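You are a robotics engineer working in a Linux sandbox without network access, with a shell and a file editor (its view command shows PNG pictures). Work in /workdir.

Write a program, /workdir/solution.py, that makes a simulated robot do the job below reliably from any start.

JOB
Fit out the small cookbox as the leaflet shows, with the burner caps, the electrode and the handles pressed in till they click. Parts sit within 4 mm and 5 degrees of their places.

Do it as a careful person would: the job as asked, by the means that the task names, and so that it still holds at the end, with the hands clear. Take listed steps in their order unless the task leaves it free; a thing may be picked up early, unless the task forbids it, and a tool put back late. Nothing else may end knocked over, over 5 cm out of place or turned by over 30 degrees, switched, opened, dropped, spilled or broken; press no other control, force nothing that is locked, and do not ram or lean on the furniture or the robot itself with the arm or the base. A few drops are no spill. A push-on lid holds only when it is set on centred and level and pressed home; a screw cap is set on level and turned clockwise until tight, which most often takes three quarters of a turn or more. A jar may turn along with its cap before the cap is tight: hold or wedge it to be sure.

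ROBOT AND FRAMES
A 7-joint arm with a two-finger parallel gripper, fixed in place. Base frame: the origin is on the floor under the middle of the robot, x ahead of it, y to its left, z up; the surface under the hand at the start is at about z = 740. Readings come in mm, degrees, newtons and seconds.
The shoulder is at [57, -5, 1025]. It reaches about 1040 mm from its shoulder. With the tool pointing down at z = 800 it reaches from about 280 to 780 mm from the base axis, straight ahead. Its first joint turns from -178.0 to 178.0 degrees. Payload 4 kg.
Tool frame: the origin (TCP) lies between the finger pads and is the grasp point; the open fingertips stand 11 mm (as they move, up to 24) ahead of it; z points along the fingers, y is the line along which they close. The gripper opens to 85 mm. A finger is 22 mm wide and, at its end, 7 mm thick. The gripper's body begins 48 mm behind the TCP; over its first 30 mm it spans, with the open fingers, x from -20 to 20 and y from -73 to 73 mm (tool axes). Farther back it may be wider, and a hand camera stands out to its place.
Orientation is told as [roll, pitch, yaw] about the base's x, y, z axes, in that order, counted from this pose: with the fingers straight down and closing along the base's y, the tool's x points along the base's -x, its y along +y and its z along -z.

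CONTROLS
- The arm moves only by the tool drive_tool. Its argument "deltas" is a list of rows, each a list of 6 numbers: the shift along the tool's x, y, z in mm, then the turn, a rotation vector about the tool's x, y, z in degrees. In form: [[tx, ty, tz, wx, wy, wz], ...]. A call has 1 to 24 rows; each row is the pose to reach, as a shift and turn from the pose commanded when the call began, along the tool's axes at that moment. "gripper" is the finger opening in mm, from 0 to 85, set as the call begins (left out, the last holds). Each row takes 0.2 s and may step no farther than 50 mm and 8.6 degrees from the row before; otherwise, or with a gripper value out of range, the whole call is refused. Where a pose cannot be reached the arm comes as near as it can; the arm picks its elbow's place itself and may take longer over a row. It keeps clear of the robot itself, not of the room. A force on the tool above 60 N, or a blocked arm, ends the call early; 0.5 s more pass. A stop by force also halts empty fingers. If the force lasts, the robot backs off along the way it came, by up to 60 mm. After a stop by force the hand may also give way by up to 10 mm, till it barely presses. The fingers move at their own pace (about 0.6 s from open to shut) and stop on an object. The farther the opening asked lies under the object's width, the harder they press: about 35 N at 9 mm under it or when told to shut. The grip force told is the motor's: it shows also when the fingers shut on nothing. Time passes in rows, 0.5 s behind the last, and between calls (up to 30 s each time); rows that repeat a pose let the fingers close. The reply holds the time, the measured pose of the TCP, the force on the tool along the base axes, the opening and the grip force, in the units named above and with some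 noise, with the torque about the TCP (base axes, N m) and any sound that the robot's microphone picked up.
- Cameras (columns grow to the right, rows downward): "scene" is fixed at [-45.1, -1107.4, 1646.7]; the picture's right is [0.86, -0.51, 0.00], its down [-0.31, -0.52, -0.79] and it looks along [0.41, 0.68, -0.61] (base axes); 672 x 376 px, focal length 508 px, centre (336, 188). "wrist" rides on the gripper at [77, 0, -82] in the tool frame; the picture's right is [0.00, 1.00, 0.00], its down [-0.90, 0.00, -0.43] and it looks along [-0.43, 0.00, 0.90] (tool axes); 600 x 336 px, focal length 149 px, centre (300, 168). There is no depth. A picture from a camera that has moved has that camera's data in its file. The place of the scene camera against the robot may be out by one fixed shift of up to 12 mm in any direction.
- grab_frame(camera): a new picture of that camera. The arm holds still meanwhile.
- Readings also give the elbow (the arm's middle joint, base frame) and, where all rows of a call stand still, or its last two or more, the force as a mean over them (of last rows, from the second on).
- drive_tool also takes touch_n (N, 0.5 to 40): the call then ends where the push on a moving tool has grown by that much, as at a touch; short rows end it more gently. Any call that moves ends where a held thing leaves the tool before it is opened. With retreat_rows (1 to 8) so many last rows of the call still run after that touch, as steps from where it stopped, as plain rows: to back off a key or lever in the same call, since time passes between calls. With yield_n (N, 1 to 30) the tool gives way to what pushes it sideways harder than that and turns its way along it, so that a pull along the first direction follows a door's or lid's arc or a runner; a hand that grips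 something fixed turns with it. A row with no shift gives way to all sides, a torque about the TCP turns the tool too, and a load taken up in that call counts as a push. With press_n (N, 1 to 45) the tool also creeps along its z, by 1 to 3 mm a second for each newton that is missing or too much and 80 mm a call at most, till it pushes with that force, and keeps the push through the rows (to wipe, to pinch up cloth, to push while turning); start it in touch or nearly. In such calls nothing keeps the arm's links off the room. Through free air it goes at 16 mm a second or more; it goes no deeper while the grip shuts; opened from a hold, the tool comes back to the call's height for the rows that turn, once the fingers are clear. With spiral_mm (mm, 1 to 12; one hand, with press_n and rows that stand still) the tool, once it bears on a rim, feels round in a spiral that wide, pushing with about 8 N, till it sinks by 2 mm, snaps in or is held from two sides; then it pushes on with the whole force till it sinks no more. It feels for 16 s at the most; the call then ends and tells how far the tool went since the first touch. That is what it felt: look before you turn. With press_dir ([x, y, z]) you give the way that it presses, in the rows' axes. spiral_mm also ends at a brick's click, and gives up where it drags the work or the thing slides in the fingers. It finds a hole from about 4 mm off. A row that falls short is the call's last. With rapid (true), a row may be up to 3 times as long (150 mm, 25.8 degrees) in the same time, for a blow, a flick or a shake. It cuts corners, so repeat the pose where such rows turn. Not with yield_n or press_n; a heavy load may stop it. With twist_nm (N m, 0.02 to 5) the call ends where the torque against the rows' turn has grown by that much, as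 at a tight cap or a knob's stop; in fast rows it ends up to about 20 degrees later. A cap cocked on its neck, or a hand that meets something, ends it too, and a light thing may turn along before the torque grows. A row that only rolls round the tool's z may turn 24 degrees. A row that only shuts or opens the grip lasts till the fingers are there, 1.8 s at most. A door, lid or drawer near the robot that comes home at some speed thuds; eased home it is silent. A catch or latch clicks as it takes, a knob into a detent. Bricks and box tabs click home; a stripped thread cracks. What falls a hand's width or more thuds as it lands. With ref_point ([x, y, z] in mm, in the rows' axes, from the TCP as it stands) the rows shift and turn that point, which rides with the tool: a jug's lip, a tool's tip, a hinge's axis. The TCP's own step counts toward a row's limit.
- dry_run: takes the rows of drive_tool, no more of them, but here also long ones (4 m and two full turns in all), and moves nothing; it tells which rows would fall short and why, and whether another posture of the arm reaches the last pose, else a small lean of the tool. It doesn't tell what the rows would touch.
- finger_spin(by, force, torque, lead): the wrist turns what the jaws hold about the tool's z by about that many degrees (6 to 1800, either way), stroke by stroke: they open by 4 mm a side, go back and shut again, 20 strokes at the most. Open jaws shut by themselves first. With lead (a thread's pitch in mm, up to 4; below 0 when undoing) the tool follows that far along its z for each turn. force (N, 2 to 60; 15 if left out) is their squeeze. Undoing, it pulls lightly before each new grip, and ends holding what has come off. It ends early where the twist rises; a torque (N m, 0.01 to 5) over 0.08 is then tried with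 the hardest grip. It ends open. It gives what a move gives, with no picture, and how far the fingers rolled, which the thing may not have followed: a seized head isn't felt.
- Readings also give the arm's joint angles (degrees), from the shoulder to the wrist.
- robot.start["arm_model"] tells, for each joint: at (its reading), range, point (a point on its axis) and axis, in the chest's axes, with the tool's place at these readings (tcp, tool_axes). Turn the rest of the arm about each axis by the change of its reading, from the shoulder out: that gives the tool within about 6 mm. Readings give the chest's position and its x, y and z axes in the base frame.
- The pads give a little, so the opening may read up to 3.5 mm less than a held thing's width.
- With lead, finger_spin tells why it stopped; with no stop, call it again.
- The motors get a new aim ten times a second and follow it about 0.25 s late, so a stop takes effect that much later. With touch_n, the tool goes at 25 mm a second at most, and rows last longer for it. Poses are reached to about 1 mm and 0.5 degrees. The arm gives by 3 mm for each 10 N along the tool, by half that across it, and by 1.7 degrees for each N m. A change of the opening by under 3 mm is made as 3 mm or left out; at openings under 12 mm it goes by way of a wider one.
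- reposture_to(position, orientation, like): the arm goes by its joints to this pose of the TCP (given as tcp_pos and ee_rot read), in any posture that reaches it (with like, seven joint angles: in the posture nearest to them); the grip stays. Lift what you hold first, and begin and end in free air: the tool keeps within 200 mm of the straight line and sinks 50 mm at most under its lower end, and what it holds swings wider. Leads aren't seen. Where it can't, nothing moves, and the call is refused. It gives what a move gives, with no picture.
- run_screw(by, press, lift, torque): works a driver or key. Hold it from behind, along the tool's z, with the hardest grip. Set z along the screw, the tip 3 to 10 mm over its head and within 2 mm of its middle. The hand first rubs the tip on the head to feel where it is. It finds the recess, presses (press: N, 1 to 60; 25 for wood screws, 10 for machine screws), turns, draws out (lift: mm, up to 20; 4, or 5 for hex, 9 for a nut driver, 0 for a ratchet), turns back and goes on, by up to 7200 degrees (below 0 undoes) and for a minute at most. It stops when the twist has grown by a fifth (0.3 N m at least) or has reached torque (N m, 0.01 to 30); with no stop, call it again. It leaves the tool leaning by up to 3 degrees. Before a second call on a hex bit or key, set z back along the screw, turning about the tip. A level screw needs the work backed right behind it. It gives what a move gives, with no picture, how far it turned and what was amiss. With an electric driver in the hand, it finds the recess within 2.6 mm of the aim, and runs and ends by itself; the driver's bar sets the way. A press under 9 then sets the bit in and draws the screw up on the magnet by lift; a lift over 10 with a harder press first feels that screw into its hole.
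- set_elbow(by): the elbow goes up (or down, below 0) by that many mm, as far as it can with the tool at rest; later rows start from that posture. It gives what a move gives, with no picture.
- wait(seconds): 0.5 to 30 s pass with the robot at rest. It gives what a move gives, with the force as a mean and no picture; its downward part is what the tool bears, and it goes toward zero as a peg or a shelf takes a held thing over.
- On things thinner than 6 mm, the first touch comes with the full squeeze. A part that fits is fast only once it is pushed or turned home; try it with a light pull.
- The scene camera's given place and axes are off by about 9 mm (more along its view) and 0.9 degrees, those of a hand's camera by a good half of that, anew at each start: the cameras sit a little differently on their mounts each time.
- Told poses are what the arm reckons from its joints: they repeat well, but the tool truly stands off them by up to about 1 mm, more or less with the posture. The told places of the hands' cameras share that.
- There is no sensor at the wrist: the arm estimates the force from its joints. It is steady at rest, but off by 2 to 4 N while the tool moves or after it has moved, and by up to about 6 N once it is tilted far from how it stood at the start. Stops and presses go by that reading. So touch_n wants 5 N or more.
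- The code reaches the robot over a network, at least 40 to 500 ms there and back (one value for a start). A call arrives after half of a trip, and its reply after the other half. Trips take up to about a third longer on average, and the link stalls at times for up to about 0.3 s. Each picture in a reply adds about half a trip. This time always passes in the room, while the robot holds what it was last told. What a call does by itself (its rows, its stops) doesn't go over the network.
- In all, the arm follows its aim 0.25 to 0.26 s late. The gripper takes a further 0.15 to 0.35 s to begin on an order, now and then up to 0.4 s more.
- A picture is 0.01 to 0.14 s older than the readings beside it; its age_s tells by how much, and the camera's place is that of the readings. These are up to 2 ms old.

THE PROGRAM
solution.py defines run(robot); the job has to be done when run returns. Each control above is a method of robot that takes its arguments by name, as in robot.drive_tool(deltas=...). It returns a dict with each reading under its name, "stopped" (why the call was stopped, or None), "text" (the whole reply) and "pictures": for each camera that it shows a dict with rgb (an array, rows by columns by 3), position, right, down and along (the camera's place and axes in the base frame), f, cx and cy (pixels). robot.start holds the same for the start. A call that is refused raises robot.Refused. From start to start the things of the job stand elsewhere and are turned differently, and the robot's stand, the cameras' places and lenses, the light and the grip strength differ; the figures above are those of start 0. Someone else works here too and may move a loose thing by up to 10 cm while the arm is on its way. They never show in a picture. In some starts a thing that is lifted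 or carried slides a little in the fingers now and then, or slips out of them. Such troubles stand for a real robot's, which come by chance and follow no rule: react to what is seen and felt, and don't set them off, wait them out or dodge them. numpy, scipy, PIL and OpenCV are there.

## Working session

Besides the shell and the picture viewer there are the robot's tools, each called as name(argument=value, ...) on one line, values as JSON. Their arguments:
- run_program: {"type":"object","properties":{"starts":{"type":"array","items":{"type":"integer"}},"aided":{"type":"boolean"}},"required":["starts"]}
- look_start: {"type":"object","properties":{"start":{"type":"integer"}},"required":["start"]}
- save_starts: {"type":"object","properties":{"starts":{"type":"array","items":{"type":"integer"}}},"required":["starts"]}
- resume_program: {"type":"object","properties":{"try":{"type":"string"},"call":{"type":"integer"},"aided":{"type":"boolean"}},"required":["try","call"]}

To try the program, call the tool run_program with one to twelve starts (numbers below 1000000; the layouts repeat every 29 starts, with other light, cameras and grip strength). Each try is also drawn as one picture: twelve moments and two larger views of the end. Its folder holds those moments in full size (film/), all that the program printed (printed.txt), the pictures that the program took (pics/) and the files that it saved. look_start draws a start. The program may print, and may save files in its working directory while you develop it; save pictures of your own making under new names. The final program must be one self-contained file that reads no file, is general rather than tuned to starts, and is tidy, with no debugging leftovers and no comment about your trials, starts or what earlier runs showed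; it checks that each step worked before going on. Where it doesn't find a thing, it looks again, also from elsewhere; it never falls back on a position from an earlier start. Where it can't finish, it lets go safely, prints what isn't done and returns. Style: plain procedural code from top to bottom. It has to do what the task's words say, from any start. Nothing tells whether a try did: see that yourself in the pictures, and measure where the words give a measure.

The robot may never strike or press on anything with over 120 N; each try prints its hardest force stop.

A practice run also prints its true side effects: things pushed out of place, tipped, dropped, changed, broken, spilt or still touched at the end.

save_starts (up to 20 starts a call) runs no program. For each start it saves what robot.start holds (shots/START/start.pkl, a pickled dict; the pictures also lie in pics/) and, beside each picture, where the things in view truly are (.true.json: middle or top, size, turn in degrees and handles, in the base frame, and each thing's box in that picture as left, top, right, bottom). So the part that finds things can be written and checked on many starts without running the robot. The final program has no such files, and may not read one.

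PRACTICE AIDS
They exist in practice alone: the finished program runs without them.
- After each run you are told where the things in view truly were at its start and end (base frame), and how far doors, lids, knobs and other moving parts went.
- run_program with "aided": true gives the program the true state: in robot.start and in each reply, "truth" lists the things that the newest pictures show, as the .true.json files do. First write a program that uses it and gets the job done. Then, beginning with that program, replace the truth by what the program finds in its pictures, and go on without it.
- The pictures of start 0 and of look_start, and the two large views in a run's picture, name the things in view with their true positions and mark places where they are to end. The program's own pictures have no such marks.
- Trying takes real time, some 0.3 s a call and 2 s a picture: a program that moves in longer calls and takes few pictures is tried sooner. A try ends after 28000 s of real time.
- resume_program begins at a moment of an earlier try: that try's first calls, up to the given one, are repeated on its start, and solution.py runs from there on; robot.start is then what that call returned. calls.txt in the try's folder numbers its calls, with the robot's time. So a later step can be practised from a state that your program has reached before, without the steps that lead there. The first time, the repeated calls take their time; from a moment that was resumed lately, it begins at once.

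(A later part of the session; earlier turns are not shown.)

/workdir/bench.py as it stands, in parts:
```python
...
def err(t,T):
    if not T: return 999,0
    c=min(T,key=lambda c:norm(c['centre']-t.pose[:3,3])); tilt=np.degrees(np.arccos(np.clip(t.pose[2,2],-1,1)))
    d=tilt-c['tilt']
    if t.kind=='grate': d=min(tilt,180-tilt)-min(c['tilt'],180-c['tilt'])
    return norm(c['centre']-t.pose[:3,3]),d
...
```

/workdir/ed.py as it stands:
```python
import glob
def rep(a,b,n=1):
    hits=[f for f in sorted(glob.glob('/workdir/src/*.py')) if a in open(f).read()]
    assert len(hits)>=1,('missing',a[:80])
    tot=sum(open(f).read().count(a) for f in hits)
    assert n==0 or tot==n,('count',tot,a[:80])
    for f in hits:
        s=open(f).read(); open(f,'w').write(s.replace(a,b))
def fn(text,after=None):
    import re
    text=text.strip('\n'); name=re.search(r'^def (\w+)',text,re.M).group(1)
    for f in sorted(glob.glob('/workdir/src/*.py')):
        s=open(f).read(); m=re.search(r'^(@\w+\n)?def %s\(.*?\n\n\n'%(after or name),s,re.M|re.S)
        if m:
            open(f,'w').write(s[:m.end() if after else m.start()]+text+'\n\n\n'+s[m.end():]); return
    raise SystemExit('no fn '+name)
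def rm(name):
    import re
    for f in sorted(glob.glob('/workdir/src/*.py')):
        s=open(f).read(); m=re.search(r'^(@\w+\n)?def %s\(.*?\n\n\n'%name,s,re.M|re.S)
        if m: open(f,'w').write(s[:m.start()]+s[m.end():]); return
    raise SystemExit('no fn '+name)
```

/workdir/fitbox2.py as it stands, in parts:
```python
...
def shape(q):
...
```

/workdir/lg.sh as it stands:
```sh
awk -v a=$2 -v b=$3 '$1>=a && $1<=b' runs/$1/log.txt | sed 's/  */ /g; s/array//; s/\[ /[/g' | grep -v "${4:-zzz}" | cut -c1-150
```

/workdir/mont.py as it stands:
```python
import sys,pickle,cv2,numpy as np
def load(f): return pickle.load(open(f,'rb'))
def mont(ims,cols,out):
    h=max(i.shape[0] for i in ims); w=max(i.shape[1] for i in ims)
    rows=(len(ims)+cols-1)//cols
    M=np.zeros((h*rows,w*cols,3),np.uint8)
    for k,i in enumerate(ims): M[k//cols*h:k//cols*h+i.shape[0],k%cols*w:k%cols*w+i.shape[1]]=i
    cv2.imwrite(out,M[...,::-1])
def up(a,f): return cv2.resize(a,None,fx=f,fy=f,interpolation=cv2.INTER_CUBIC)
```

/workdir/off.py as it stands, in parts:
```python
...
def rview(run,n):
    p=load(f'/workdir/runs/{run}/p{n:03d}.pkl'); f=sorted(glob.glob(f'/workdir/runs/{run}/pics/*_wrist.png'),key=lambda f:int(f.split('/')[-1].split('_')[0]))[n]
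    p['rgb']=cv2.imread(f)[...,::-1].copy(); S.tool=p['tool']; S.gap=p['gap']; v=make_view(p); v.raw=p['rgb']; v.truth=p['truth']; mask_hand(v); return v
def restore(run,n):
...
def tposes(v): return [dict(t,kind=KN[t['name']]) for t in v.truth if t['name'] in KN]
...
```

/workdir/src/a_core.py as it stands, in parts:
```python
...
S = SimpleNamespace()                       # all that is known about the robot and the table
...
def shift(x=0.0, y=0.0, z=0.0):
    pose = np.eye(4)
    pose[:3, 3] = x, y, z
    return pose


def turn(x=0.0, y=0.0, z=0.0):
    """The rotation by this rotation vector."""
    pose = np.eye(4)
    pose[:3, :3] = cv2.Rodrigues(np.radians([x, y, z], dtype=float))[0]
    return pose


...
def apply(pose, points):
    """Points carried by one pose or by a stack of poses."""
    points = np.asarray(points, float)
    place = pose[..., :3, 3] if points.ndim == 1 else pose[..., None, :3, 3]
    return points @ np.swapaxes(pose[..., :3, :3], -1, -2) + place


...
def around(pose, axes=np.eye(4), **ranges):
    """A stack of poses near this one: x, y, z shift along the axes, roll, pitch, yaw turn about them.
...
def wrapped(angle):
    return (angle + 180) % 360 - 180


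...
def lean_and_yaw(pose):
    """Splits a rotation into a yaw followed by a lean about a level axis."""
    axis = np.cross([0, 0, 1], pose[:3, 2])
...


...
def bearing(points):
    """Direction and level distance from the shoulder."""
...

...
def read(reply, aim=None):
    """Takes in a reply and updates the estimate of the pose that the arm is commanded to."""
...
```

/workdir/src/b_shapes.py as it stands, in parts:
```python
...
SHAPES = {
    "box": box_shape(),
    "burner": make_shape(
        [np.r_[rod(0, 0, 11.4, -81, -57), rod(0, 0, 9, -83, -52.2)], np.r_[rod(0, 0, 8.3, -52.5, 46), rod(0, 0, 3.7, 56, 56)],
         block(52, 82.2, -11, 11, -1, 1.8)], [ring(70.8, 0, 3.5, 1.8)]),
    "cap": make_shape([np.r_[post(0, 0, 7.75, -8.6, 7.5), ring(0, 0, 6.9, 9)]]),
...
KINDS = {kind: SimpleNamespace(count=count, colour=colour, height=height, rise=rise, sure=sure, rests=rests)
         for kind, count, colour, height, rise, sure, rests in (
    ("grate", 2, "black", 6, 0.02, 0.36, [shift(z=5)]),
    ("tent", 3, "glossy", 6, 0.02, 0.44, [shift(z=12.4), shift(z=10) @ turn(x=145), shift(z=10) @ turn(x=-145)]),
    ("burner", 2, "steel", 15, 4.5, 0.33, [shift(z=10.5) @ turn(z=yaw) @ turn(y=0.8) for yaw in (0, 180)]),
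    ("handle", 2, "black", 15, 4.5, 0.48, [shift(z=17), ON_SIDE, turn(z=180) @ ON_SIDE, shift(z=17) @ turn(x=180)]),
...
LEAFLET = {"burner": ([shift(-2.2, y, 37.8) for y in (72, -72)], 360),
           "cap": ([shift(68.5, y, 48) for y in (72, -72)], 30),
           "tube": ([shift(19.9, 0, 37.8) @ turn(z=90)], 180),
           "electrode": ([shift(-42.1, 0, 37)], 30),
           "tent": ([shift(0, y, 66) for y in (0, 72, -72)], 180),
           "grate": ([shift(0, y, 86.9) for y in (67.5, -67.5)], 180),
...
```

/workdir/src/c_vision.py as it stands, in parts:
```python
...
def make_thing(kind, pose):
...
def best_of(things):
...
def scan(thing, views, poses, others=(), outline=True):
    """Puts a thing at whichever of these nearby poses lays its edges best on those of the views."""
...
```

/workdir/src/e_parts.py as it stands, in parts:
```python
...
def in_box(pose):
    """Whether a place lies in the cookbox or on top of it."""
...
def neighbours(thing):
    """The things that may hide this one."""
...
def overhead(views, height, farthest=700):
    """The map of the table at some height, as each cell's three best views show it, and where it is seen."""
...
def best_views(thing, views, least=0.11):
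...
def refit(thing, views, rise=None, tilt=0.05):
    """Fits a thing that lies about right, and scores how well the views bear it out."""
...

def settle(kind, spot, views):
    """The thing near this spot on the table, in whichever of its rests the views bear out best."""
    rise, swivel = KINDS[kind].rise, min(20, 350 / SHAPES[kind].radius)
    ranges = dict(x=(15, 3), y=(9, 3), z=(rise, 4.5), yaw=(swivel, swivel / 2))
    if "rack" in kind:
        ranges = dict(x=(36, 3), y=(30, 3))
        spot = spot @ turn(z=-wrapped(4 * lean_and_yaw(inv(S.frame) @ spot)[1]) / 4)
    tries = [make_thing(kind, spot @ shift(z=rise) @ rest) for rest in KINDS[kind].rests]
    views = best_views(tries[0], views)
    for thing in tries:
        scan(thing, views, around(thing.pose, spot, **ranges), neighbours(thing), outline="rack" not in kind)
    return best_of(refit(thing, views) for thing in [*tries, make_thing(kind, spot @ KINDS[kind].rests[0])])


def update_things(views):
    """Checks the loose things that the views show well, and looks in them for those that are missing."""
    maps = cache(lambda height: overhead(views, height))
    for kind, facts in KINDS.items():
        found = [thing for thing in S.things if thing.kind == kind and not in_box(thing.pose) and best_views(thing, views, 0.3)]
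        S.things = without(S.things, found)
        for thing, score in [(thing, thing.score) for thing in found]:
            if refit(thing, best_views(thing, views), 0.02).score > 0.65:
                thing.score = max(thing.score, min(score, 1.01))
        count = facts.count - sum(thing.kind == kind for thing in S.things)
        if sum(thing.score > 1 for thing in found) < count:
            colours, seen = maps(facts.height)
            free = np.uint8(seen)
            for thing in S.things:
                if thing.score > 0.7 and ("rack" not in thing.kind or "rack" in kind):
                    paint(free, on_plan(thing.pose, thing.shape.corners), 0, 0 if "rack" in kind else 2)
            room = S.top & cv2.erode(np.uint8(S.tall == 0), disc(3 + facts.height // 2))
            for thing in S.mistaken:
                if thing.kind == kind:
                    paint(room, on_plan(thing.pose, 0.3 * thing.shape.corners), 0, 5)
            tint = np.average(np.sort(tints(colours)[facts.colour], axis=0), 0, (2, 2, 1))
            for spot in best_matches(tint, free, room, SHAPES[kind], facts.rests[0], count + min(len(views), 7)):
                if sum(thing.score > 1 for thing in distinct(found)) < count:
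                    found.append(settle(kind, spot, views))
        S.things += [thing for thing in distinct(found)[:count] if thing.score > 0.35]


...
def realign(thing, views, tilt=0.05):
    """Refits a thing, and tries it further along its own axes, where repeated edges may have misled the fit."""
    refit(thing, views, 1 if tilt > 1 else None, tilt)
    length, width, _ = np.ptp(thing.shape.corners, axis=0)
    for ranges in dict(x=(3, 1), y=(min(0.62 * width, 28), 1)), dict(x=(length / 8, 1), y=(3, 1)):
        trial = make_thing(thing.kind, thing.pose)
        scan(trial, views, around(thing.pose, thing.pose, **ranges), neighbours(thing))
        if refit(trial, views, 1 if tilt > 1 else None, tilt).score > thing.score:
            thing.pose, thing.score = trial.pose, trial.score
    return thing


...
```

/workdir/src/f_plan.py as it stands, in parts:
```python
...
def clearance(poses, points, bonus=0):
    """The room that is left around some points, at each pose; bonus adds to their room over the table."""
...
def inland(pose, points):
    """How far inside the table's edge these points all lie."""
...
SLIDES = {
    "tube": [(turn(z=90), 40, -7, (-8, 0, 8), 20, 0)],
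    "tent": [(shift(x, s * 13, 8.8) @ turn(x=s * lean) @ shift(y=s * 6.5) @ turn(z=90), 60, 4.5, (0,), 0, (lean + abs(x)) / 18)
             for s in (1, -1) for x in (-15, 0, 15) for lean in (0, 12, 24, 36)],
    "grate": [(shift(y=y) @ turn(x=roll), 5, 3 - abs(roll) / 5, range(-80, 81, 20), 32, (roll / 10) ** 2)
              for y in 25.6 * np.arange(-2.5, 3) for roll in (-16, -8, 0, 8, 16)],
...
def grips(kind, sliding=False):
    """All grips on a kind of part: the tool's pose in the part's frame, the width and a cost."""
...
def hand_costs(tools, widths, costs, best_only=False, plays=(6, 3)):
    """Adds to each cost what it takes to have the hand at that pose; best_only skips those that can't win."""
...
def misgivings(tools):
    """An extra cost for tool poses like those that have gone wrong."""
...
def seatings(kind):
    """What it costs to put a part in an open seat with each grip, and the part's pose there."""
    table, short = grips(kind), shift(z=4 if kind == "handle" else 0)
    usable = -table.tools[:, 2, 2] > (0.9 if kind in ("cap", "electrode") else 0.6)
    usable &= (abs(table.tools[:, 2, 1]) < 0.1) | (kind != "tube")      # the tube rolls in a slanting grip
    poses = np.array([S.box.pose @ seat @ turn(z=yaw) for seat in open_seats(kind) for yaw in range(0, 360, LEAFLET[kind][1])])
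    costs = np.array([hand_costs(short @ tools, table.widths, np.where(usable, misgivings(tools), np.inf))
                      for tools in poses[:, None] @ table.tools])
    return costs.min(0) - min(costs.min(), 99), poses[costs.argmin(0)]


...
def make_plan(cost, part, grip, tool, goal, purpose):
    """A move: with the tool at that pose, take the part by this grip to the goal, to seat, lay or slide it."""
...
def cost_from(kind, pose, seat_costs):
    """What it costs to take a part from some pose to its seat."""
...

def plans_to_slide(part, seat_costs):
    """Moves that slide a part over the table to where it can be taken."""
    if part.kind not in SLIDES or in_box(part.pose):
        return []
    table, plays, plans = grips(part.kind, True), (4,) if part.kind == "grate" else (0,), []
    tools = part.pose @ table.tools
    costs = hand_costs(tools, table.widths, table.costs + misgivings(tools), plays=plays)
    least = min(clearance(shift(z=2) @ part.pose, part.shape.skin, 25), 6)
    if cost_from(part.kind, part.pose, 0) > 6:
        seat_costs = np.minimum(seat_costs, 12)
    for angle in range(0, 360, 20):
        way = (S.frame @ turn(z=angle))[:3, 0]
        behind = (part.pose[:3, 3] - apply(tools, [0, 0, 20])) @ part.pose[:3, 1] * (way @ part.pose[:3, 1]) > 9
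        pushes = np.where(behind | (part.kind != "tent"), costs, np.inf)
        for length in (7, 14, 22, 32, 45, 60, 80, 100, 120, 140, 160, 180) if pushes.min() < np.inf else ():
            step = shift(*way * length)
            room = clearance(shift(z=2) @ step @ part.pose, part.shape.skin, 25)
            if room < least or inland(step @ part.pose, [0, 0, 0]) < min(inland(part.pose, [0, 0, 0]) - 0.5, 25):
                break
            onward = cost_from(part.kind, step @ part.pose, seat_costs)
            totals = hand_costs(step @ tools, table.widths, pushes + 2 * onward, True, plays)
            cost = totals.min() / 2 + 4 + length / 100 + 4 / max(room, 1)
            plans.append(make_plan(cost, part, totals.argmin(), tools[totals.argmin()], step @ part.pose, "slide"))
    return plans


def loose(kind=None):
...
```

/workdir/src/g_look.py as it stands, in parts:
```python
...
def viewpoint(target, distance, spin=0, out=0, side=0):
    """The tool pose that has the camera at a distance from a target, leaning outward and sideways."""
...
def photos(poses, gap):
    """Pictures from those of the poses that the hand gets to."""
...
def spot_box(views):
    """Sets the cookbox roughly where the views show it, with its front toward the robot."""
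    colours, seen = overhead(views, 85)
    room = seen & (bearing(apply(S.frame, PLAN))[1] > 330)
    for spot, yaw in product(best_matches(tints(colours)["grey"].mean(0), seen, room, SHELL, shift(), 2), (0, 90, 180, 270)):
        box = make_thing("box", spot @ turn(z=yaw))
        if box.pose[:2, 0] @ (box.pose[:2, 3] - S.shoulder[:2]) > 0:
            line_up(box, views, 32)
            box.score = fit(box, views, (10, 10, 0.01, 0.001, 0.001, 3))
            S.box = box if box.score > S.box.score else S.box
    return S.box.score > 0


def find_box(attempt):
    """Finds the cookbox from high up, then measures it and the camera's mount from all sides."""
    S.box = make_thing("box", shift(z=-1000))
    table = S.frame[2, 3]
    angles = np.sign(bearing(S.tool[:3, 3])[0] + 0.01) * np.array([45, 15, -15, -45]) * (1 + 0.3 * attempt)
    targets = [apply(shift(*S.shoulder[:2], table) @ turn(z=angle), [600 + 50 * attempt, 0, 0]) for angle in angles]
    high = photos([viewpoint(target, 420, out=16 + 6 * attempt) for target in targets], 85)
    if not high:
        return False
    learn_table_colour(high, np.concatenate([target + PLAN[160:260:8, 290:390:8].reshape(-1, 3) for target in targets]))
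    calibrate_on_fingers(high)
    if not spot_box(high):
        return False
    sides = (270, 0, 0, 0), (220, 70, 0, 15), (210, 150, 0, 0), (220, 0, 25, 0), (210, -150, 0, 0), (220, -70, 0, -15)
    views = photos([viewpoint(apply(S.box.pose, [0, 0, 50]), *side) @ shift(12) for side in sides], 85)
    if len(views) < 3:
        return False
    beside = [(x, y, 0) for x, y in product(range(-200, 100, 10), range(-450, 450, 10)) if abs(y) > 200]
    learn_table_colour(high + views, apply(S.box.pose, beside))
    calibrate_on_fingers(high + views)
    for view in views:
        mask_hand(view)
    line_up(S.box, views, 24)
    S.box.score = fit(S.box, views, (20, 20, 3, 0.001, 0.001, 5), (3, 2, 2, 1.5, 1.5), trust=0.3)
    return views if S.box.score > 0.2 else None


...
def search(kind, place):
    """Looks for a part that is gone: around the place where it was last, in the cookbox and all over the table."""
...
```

```bash
cd /workdir && python - <<'EOF'
from ed import *
rep("thing.score = max(thing.score, min(score, 1.01))","thing.score = max(thing.score, min(score, 0.99))")
rep("dict(x=(length / 8, 1), y=(3, 1))","dict(x=(length / 8 + 40 * (thing.kind == \"grate\"), 1), y=(3, 1))")
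rep('''    usable &= (abs(table.tools[:, 2, 1]) < 0.1) | (kind != "tube")      # the tube rolls in a slanting grip''',
    '''    usable &= (abs(table.tools[:, 2, 1]) < 0.1) | (kind not in ("tube", "handle"))      # these roll in a slanting grip''')
rep("for angle in range(0, 360, 20):","for angle in range(0, 360, 18):")
rep('''             for s in (1, -1) for x in (-15, 0, 15) for lean in (0, 12, 24, 36)],''',
'''             for s in (1, -1) for x in (-15, 0, 15) for lean in (0, 12, 24, 36)]
    + [(shift(), 0, -12.3, range(-80, 81, 20), 45, 3)],''')
fn('''
def plans_to_slide(part, seat_costs):
    """Moves that slide a part over the table to where it can be taken."""
    if part.kind not in SLIDES or in_box(part.pose):
        return []
    table, plays, plans = grips(part.kind, True), (4,) if part.kind == "grate" else (0,), []
    tools = part.pose @ table.tools
    costs = hand_costs(tools, table.widths, table.costs + misgivings(tools), plays=plays)
    if cost_from(part.kind, part.pose, 0) > 6:
        seat_costs = np.minimum(seat_costs, 12)
    for angle in range(0, 360, 18):
        way, room = (S.frame @ turn(z=angle))[:3, 0], clearance(shift(z=2) @ part.pose, part.shape.skin, 25)
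        (along, across, _), (x, y, _) = way @ part.pose[:3, :3], apply(table.tools, [0, 0, 20]).T
        firm = np.where(table.widths > 0, y * across < -9, x * along > 0.7 * abs(x))      # push on a slope, pull by the ridge
        pushes = np.where(firm | (part.kind != "tent"), costs, np.inf)
        for length in (7, 14, 22, 32, 45, 60, 80, 100, 120, 140, 160, 180) if pushes.min() < np.inf else ():
            goal, least = shift(*way * length) @ part.pose, min(room, 4)
            room = clearance(shift(z=2) @ goal, part.shape.skin, 25)
            if room < least - 2 * (room > 1) or inland(goal, [0, 0, 0]) < min(inland(part.pose, [0, 0, 0]) - 0.5, 25):
                break
            onward = cost_from(part.kind, goal, seat_costs)
            totals = hand_costs(goal @ table.tools, table.widths, pushes + 2 * onward, True, plays)
            cost = totals.min() / 2 + 4 + length / 100 + 4 / max(room, 1)
            plans.append(make_plan(cost, part, totals.argmin(), tools[totals.argmin()], goal, "slide"))
    return plans
''')
fn('''
def settle(kind, spot, views):
    """The thing near this spot on the table, in whichever of its rests the views bear out best."""
    rise, swivel, rests = KINDS[kind].rise, min(20, 350 / SHAPES[kind].radius), KINDS[kind].rests
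    ranges = dict(x=(15, 3), y=(9, 3), z=(rise, 4.5), yaw=(swivel, swivel / 2))
    if "rack" in kind:
        ranges, rests = dict(x=(54, 3), y=(4, 2)), [shift(y=y) @ rest for y in range(-30, 31, 10) for rest in rests]
        spot = spot @ turn(z=-wrapped(4 * lean_and_yaw(inv(S.frame) @ spot)[1]) / 4)
    tries = [make_thing(kind, spot @ shift(z=rise) @ rest) for rest in rests]
    views = best_views(tries[0], views)
    for thing in tries:
        scan(thing, views, around(thing.pose, spot, **ranges), neighbours(thing), outline="rack" not in kind)
    return best_of(refit(thing, views) for thing in [*tries, make_thing(kind, spot @ rests[0])])
''')
rep('''    angles = np.sign(bearing(S.tool[:3, 3])[0] + 0.01) * np.array([45, 15, -15, -45]) * (1 + 0.3 * attempt)
''','''    start = bearing(S.tool[:3, 3])[0]
    angles = start, *np.copysign(10 + 15 * attempt, [start, -start])
''')
rep("    colours, seen = overhead(views, 85)\n","    colours, seen = overhead(views, 85, 1300)\n")
EOF
python - <<'EOF'
import re,glob,numpy as np
for f in sorted(glob.glob('/workdir/runs/018*/log.txt')):
    E=np.array([[float(x) for x in m.split()] for m in re.findall(r'check_box True.*TRUE\[([^\]]*)\]',open(f).read())]); print(f.split('/')[-2],E.mean(0).round(1),E.std(0).round(1),abs(E).max(0))
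EOF
cat > t8.py <<'EOF'
from off import *
import os,off
runs=[r for r in sorted(os.listdir('runs')) if r[:3] in sys.argv[1].split(',') or r in sys.argv[1:]]
for run in runs:
    if run=='017_start54': continue
    restore(run,1); S.mount=np.eye(4); Q=[[2,3,3],[]]
    off.photos=lambda p,g:[rview(run,n) for n in Q.pop(0)]
    V=find_box(0)
    t=[t for n in range(5,11) for t in tposes(rview(run,n)) if t['kind']=='box'][0]
    T=shift(*t['centre'][:2],740)@turn(z=t['yaw']+90)
    print(run,'b%.0f'%bearing(T[:3,3])[0],'%.2f'%S.box.score,(inv(T)@S.box.pose)[:2,3].round(),flush=True)
EOF
export OMP_NUM_THREADS=1 OPENBLAS_NUM_THREADS=1; (python t8.py 016,017,018 > v/t8.txt 2>&1 & python t13.py 018_start57:123:tent 018_start36:77:tube; wait); cat v/t8.txt | paste - - -
```

```text
018_start30 [-0.2  0.6] [0.2 0.2] [0.9 1.1]
018_start32 [0.2 0.2] [0.1 0.1] [0.6 0.5]
018_start33 [0. 0.] [0.3 0.2] [0.9 0.5]
018_start34 [-0.4  0.1] [0.2 0.2] [0.7 0.8]
018_start36 [ 0.1 -0.2] [0.2 0.2] [0.4 0.5]
018_start42 [0.  0.5] [0.2 0.2] [0.5 0.8]
018_start45 [ 0.2 -0.2] [0.2 0.1] [0.5 0.5]
018_start48 [ 0.1 -0.1] [0.1 0.1] [0.4 0.4]
018_start49 [0.3 0.4] [0.2 0.2] [0.6 0.9]
018_start54 [-0.   0.3] [0.1 0.1] [0.2 0.4]
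018_start56 [0.3 1.3] [0.2 0.3] [0.6 1.8]
018_start57 [ 1.  -0.2] [0.3 0.3] [1.3 0.7]
018_start57:123:tent ('slide', 'tent', np.float64(9.8), array([-100.,    0.,    0.,   -0.,   -0.,   -0.])) 1s
 reach 44 of 322 takes 0 clear -94.40744444970812
018_start36:77:tube ('slide', 'tube', np.float64(6.2), array([  -0., -100.,    0.,    0.,   -0.,    0.])) 3s
 reach 408 of 1288 takes 0 clear 4.0
016_start10 b-1 0.55 [0. 0.]	016_start11 b-6 0.48 [0. 1.]	016_start13 b-55 0.42 [-1.  1.]
016_start14 b5 0.38 [-0.  1.]	017_start44 b38 0.42 [-0.  0.]	017_start45 b-6 0.49 [0. 1.]
017_start46 b-55 0.40 [-2. -0.]	017_start47 b-40 0.41 [ 3. -2.]	017_start48 b49 0.39 [1. 1.]
017_start49 b-1 0.50 [-2.  0.]	017_start50 b-1 0.35 [-2.  1.]	017_start51 b5 0.19 [-2.  1.]
017_start52 b5 0.50 [-0.  2.]	017_start53 b34 0.44 [-0. -0.]	017_start55 b-6 0.55 [-1.  2.]
018_start30 b38 0.31 [-0.  0.]	018_start32 b-6 0.57 [-1.  1.]	018_start33 b17 0.58 [-1.  0.]
018_start34 b-5 0.49 [1. 0.]	018_start36 b4 0.46 [-1.  1.]	018_start42 b-55 0.53 [-2.  1.]
018_start45 b-6 0.49 [1. 1.]	018_start48 b49 0.38 [1. 1.]	018_start49 b-1 0.49 [-2. -1.]
018_start54 b9 0.29 [-1. -1.]	018_start56 b17 0.59 [-0. -1.]	018_start57 b-1 0.40 [-1. -1.]
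```

```bash
cd /workdir && python - <<'EOF'
from ed import *
rep('''    angles = start, *np.copysign(10 + 15 * attempt, [start, -start])
    targets = [apply(shift(*S.shoulder[:2], table) @ turn(z=angle), [600 + 50 * attempt, 0, 0]) for angle in angles]
    high = photos([viewpoint(target, 420, out=16 + 6 * attempt) for target in targets], 85)
''','''    sides = np.copysign([0, 1, 1], [0, start, -start])      # the hand stays between its start and straight ahead
    targets = [apply(shift(*S.shoulder[:2], S.frame[2, 3]) @ turn(z=side * (10 + 14 * attempt) or start), [600, 0, 0])
               for side in sides]
    high = photos([viewpoint(target, 420, 0, 16, 20 * attempt * side) for target, side in zip(targets, sides)], 85)
''')
rep("    table = S.frame[2, 3]\n","")
EOF
cat > t14.py <<'EOF'
from bench import *
for run in [r for r in sorted(os.listdir('runs')) if r[:3] in sys.argv[1].split(',') and r not in('017_start45','017_start54')]:
    n=int(re.search(r' p(\d+) +survey',open(f'runs/{run}/log.txt').read()).group(1))
    restore(run,n); V=[rview(run,k) for k in [*range(n-19,n-13),*range(n-9,n+1)]]; t0=time.time(); update_things(V)
    T=[t for v in V for t in tposes(v)]; o=[]
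    for t in S.things:
        if 'rack' in t.kind: o.append('%s%s %.1f'%(t.kind[0],(inv(S.frame)@t.pose)[:2,3].round(),t.score))
        else:
            e=err(t,[x for x in T if x['kind']==t.kind])
            if e[0]>5 or abs(e[1])>20: o.append('BAD %s %.1f e%.0f/%.0f'%(t.kind,t.score,*e))
    print(run,len(S.things),*o,'%.0fs'%(time.time()-t0),flush=True)
EOF
export OMP_NUM_THREADS=1 OPENBLAS_NUM_THREADS=1; (python t14.py 017 > v/a.txt 2>&1 & python t14.py 018; wait); cat v/a.txt
```

```text
018_start30 15 h[-223.    0.] 1.3 b[-193.  325.] 1.0 21s
018_start32 15 BAD burner 0.8 e2/-48 h[-223.   -0.] 2.1 b[-193.  326.] 1.9 18s
018_start33 15 h[-223.    0.] 2.1 b[-192.  326.] 1.5 15s
018_start34 15 h[-223.   -0.] 1.7 b[-193.  326.] 1.6 17s
018_start36 15 BAD burner 0.8 e2/-30 h[-223.    0.] 1.8 b[-193.  326.] 1.5 16s
018_start42 15 h[-223.   -0.] 1.8 b[-193.  326.] 1.6 19s
018_start45 15 h[-223.    1.] 1.7 b[-193.  326.] 1.6 19s
018_start48 15 h[-223.    0.] 1.9 b[-193.  326.] 1.4 20s
018_start49 15 h[-223.   -0.] 2.2 b[-193.  326.] 1.4 23s
018_start54 15 h[-223.    0.] 1.6 b[-193.  326.] 1.2 19s
018_start56 15 h[-223.   -1.] 2.3 b[-193.  325.] 1.5 18s
018_start57 15 h[-222.    1.] 1.3 b[-192.  326.] 1.1 21s
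017_start44 15 h[-223.   -0.] 1.8 b[-193.  326.] 1.3 21s
017_start46 15 h[-223.    0.] 1.1 b[-192.  326.] 1.1 19s
017_start47 15 h[-223.    1.] 2.1 b[-192.  327.] 1.5 15s
017_start48 15 h[-223.    0.] 1.9 b[-193.  326.] 1.4 19s
017_start49 15 h[-223.   -0.] 2.1 b[-193.  326.] 1.4 22s
017_start50 15 h[-223.    0.] 1.1 b[-192.  326.] 1.3 20s
017_start51 15 h[-223.    0.] 1.1 b[-193.  325.] 0.9 38s
017_start52 15 h[-223.   -0.] 1.9 b[-193.  326.] 1.5 17s
017_start53 15 h[-223.    0.] 1.5 b[-193.  326.] 1.5 16s
017_start55 15 h[-223.    1.] 1.8 b[-193.  326.] 1.6 17s
```

```bash
cd /workdir && python - <<'EOF'
from ed import *
rep('''        found = [thing for thing in S.things if thing.kind == kind and not in_box(thing.pose) and best_views(thing, views, 0.3)]
''','''        found = [thing for thing in loose(kind) if not in_box(thing.pose) and best_views(thing, views, 0.3)
                 and (kind in LEAFLET or thing.score < 1)]
''')
EOF
bash lg.sh 018_start56 850 1060 "reach_for\|check_box\|look_in" | cut -c1-150 | head -40;  grep -h "out of reach" runs/018_start{30,48,56}/log.txt | cut -c1-330
```

```text
 855 c492 p162 feel (True, 'left 0.9', ([-52.1, 260.9, 17.6])) 
 858 c494 p162 lay True 
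 858 c494 p162 put_aside False 
 881 c508 p169 update_things +handle [-30.6 247.1 9.5] yaw59 tilt90 s1.73 TRUE[-0.8 1.9 0.8] y-0.0 t90; -handle 
 881 c508 p169 study handle [-30.7 247.1 10.1] yaw59 tilt90 s1.67 TRUE[-0.7 1.9 0.2] y0.0 t90 views 3 
 881 c508 p169 >> lay handle cost 30.0 lean 32,58 grip [-10. 17.7 0. ] to [-56. -260. 45.] yaw-136 tilt90
 898 c516 p171 pick (True, 34.0) 
 898 c517 p171 ! out of reach, approached as far as the arm can: row 5 (row 5: joint 6 at its end (1 is at the shoulder); short by 11.0 mm and 1.0 deg
 914 c524 p172 feel (True, 'left -0.4', ([-55.8, -259.3, 44.4])) 
 918 c526 p172 lay True 
 929 c532 p175 study handle [-55.4 -259.8 45. ] yaw106 tilt90 s1.81 TRUE[0.5 0.7 0.3] y13.3 t90 views 3 
 929 c532 p175 >> lay handle cost 11.5 lean 45,45 grip [29. 0. 31.7] to [-14. -272. 17.] yaw-90 tilt0
 942 c539 p177 pick (True, 20.0) 
 942 c540 p177 ! stopped in row 17: the held thing left the tool F [0.0, -0.3, 0.2] gap 6.0 ([496.5, -130.5, 866.2], [-22.8, -3.5, -122.2], [-21.1, 47
 946 c540 p177 travel ('FAILED', '[-14. -300.7 66.7] yaw90 tilt135', '[-21.3 -270.5 126.5] yaw58 tilt157') 
 946 c540 p177 lay False 
 955 c548 p180 update_things +handle [-92.8 -287.9 9.3] yaw33 tilt90 s1.27 TRUE[1.1 0.7 1.1] y-7.4 t90; -handle 
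 955 c548 p180 search handle missing False 
 966 c554 p183 study handle [-92.5 -287.8 10.1] yaw32 tilt90 s1.37 TRUE[0.8 0.6 0.2] y-7.3 t90 views 3 
 966 c554 p183 >> lay handle cost 19.2 lean 45,45 grip [13.3 16.3 0. ] to [-56. -366. 45.] yaw-136 tilt90
 980 c561 p185 pick (True, 34.0) 
 996 c568 p186 feel (True, 'left -0.2', ([-55.8, -365.9, 44.7])) 
1000 c570 p186 lay True 
1000 c571 p186 ! out of reach, approached as far as the arm can: row 1 (row 1: joint 6 at its end (1 is at the shoulder); short by 15.0 mm and 0.0 deg
1002 c572 p186 ! out of reach, approached as far as the arm can: row 1 (row 1: joint 6 at its end (1 is at the shoulder); short by 6.0 mm and 1.0 degr
1003 c573 p186 ! out of reach, approached as far as the arm can: row 1 (row 1: joint 6 at its end (1 is at the shoulder); short by 6.0 mm and 1.0 degr
1004 c573 p186 travel ('FAILED', '[-96.5 -343.4 143.9] yaw-29 tilt155', '[-39.4 -376.4 139.4] yaw-30 tilt137') 
1013 c579 p189 study handle [-55.2 -366.2 45. ] yaw13 tilt90 s1.86 TRUE[0.7 0.1 0.3] y-43.5 t90 views 3 
1013 c579 p189 >> seat handle cost 7.6 lean 58,33 grip [10.5 -3.7 32.8] to [0. 154.9 83.2] yaw-180 tilt0
1027 c585 p190 feel (True, 'left 22.8', '') 
1030 c587 p190 pick (False, 32.8) 
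1040 c593 p193 study handle [-55.1 -366.3 45. ] yaw19 tilt90 s1.92 TRUE[0.6 0.2 0.3] y40.0 t90 views 3 
1040 c593 p193 >> seat handle cost 7.7 lean 58,32 grip [10.5 -0. 33.2] to [0. 154.9 83.2] yaw0 tilt0
1059 c601 p195 pick (True, 20.0) 
 909 c492 p169   ! out of reach, approached as far as the arm can: row 1 (row 1: joint 6 at its end (1 is at the shoulder); short by 14.0 mm and 1.0 degrees) F [2.0, -1.0, -2.3] gap 0.0 ([252.9, 489.9, 872.4], [-0.3, 43.9, 105.0], [83.0, 72.4, 19.5, 28.7, 5.5, 117.5, -144.5])
 912 c493 p169   ! out of reach, approached as far as the arm can: row 1 (row 1: joint 6 at its end (1 is at the shoulder); short by 4.0 mm and 0.0 degrees) F [2.1, -0.8, -1.6] gap 0.0 ([253.1, 489.7, 882.0], [-0.6, 43.4, 104.7], [85.5, 72.0, 31.2, 29.6, -3.4, 117.5, -140.7])
 904 c574 p185   ! out of reach, approached as far as the arm can: row 1 (row 1: joint 6 at its end (1 is at the shoulder); short by 13.0 mm and 1.0 degrees) F [1.5, -1.1, -0.5] gap 0.0 ([552.3, 88.7, 864.5], [-0.1, -44.6, 164.5], [-1.3, 71.7, -15.1, 33.2, -3.1, 117.2, -24.9])
 906 c575 p185   ! out of reach, approached as far as the arm can: row 1 (row 1: joint 6 at its end (1 is at the shoulder); short by 7.0 mm and 1.0 degrees) F [0.6, -1.0, 0.7] gap 0.0 ([552.1, 88.0, 872.3], [-0.2, -44.1, 164.6], [-1.4, 70.7, -15.1, 33.6, -3.1, 117.3, -25.0])
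 898 c517 p171    ! out of reach, approached as far as the arm can: row 5 (row 5: joint 6 at its end (1 is at the shoulder); short by 11.0 mm and 1.0 degrees) F [-0.5, -3.2, -1.3] gap 34.0 ([472.4, 367.8, 898.9], [0.0, -31.0, -120.9], [46.4, 68.7, 5.0, 23.6, 3.9, 117.7, 16.7])
1000 c571 p186   ! out of reach, approached as far as the arm can: row 1 (row 1: joint 6 at its end (1 is at the shoulder); short by 15.0 mm and 0.0 degrees) F [0.9, -0.5, -2.2] gap 0.0 ([475.1, -234.5, 861.5], [0.1, -44.5, 149.6], [-28.7, 69.1, 3.8, 37.9, -3.0, 117.5, 1.0])
1002 c572 p186   ! out of reach, approached as far as the arm can: row 1 (row 1: joint 6 at its end (1 is at the shoulder); short by 6.0 mm and 1.0 degrees) F [-0.3, 0.7, -0.8] gap 0.0 ([477.0, -236.0, 870.2], [0.2, -43.5, 149.6], [-28.7, 68.0, 3.9, 38.2, -2.9, 117.4, 0.9])
1003 c573 p186   ! out of reach, approached as far as the arm can: row 1 (row 1: joint 6 at its end (1 is at the shoulder); short by 6.0 mm and 1.0 degrees) F [0.2, -0.9, -0.6] gap 0.0 ([478.1, -236.4, 879.1], [-0.4, -42.5, 149.9], [-28.9, 66.7, 3.7, 38.9, -3.0, 117.1, 1.1])
```

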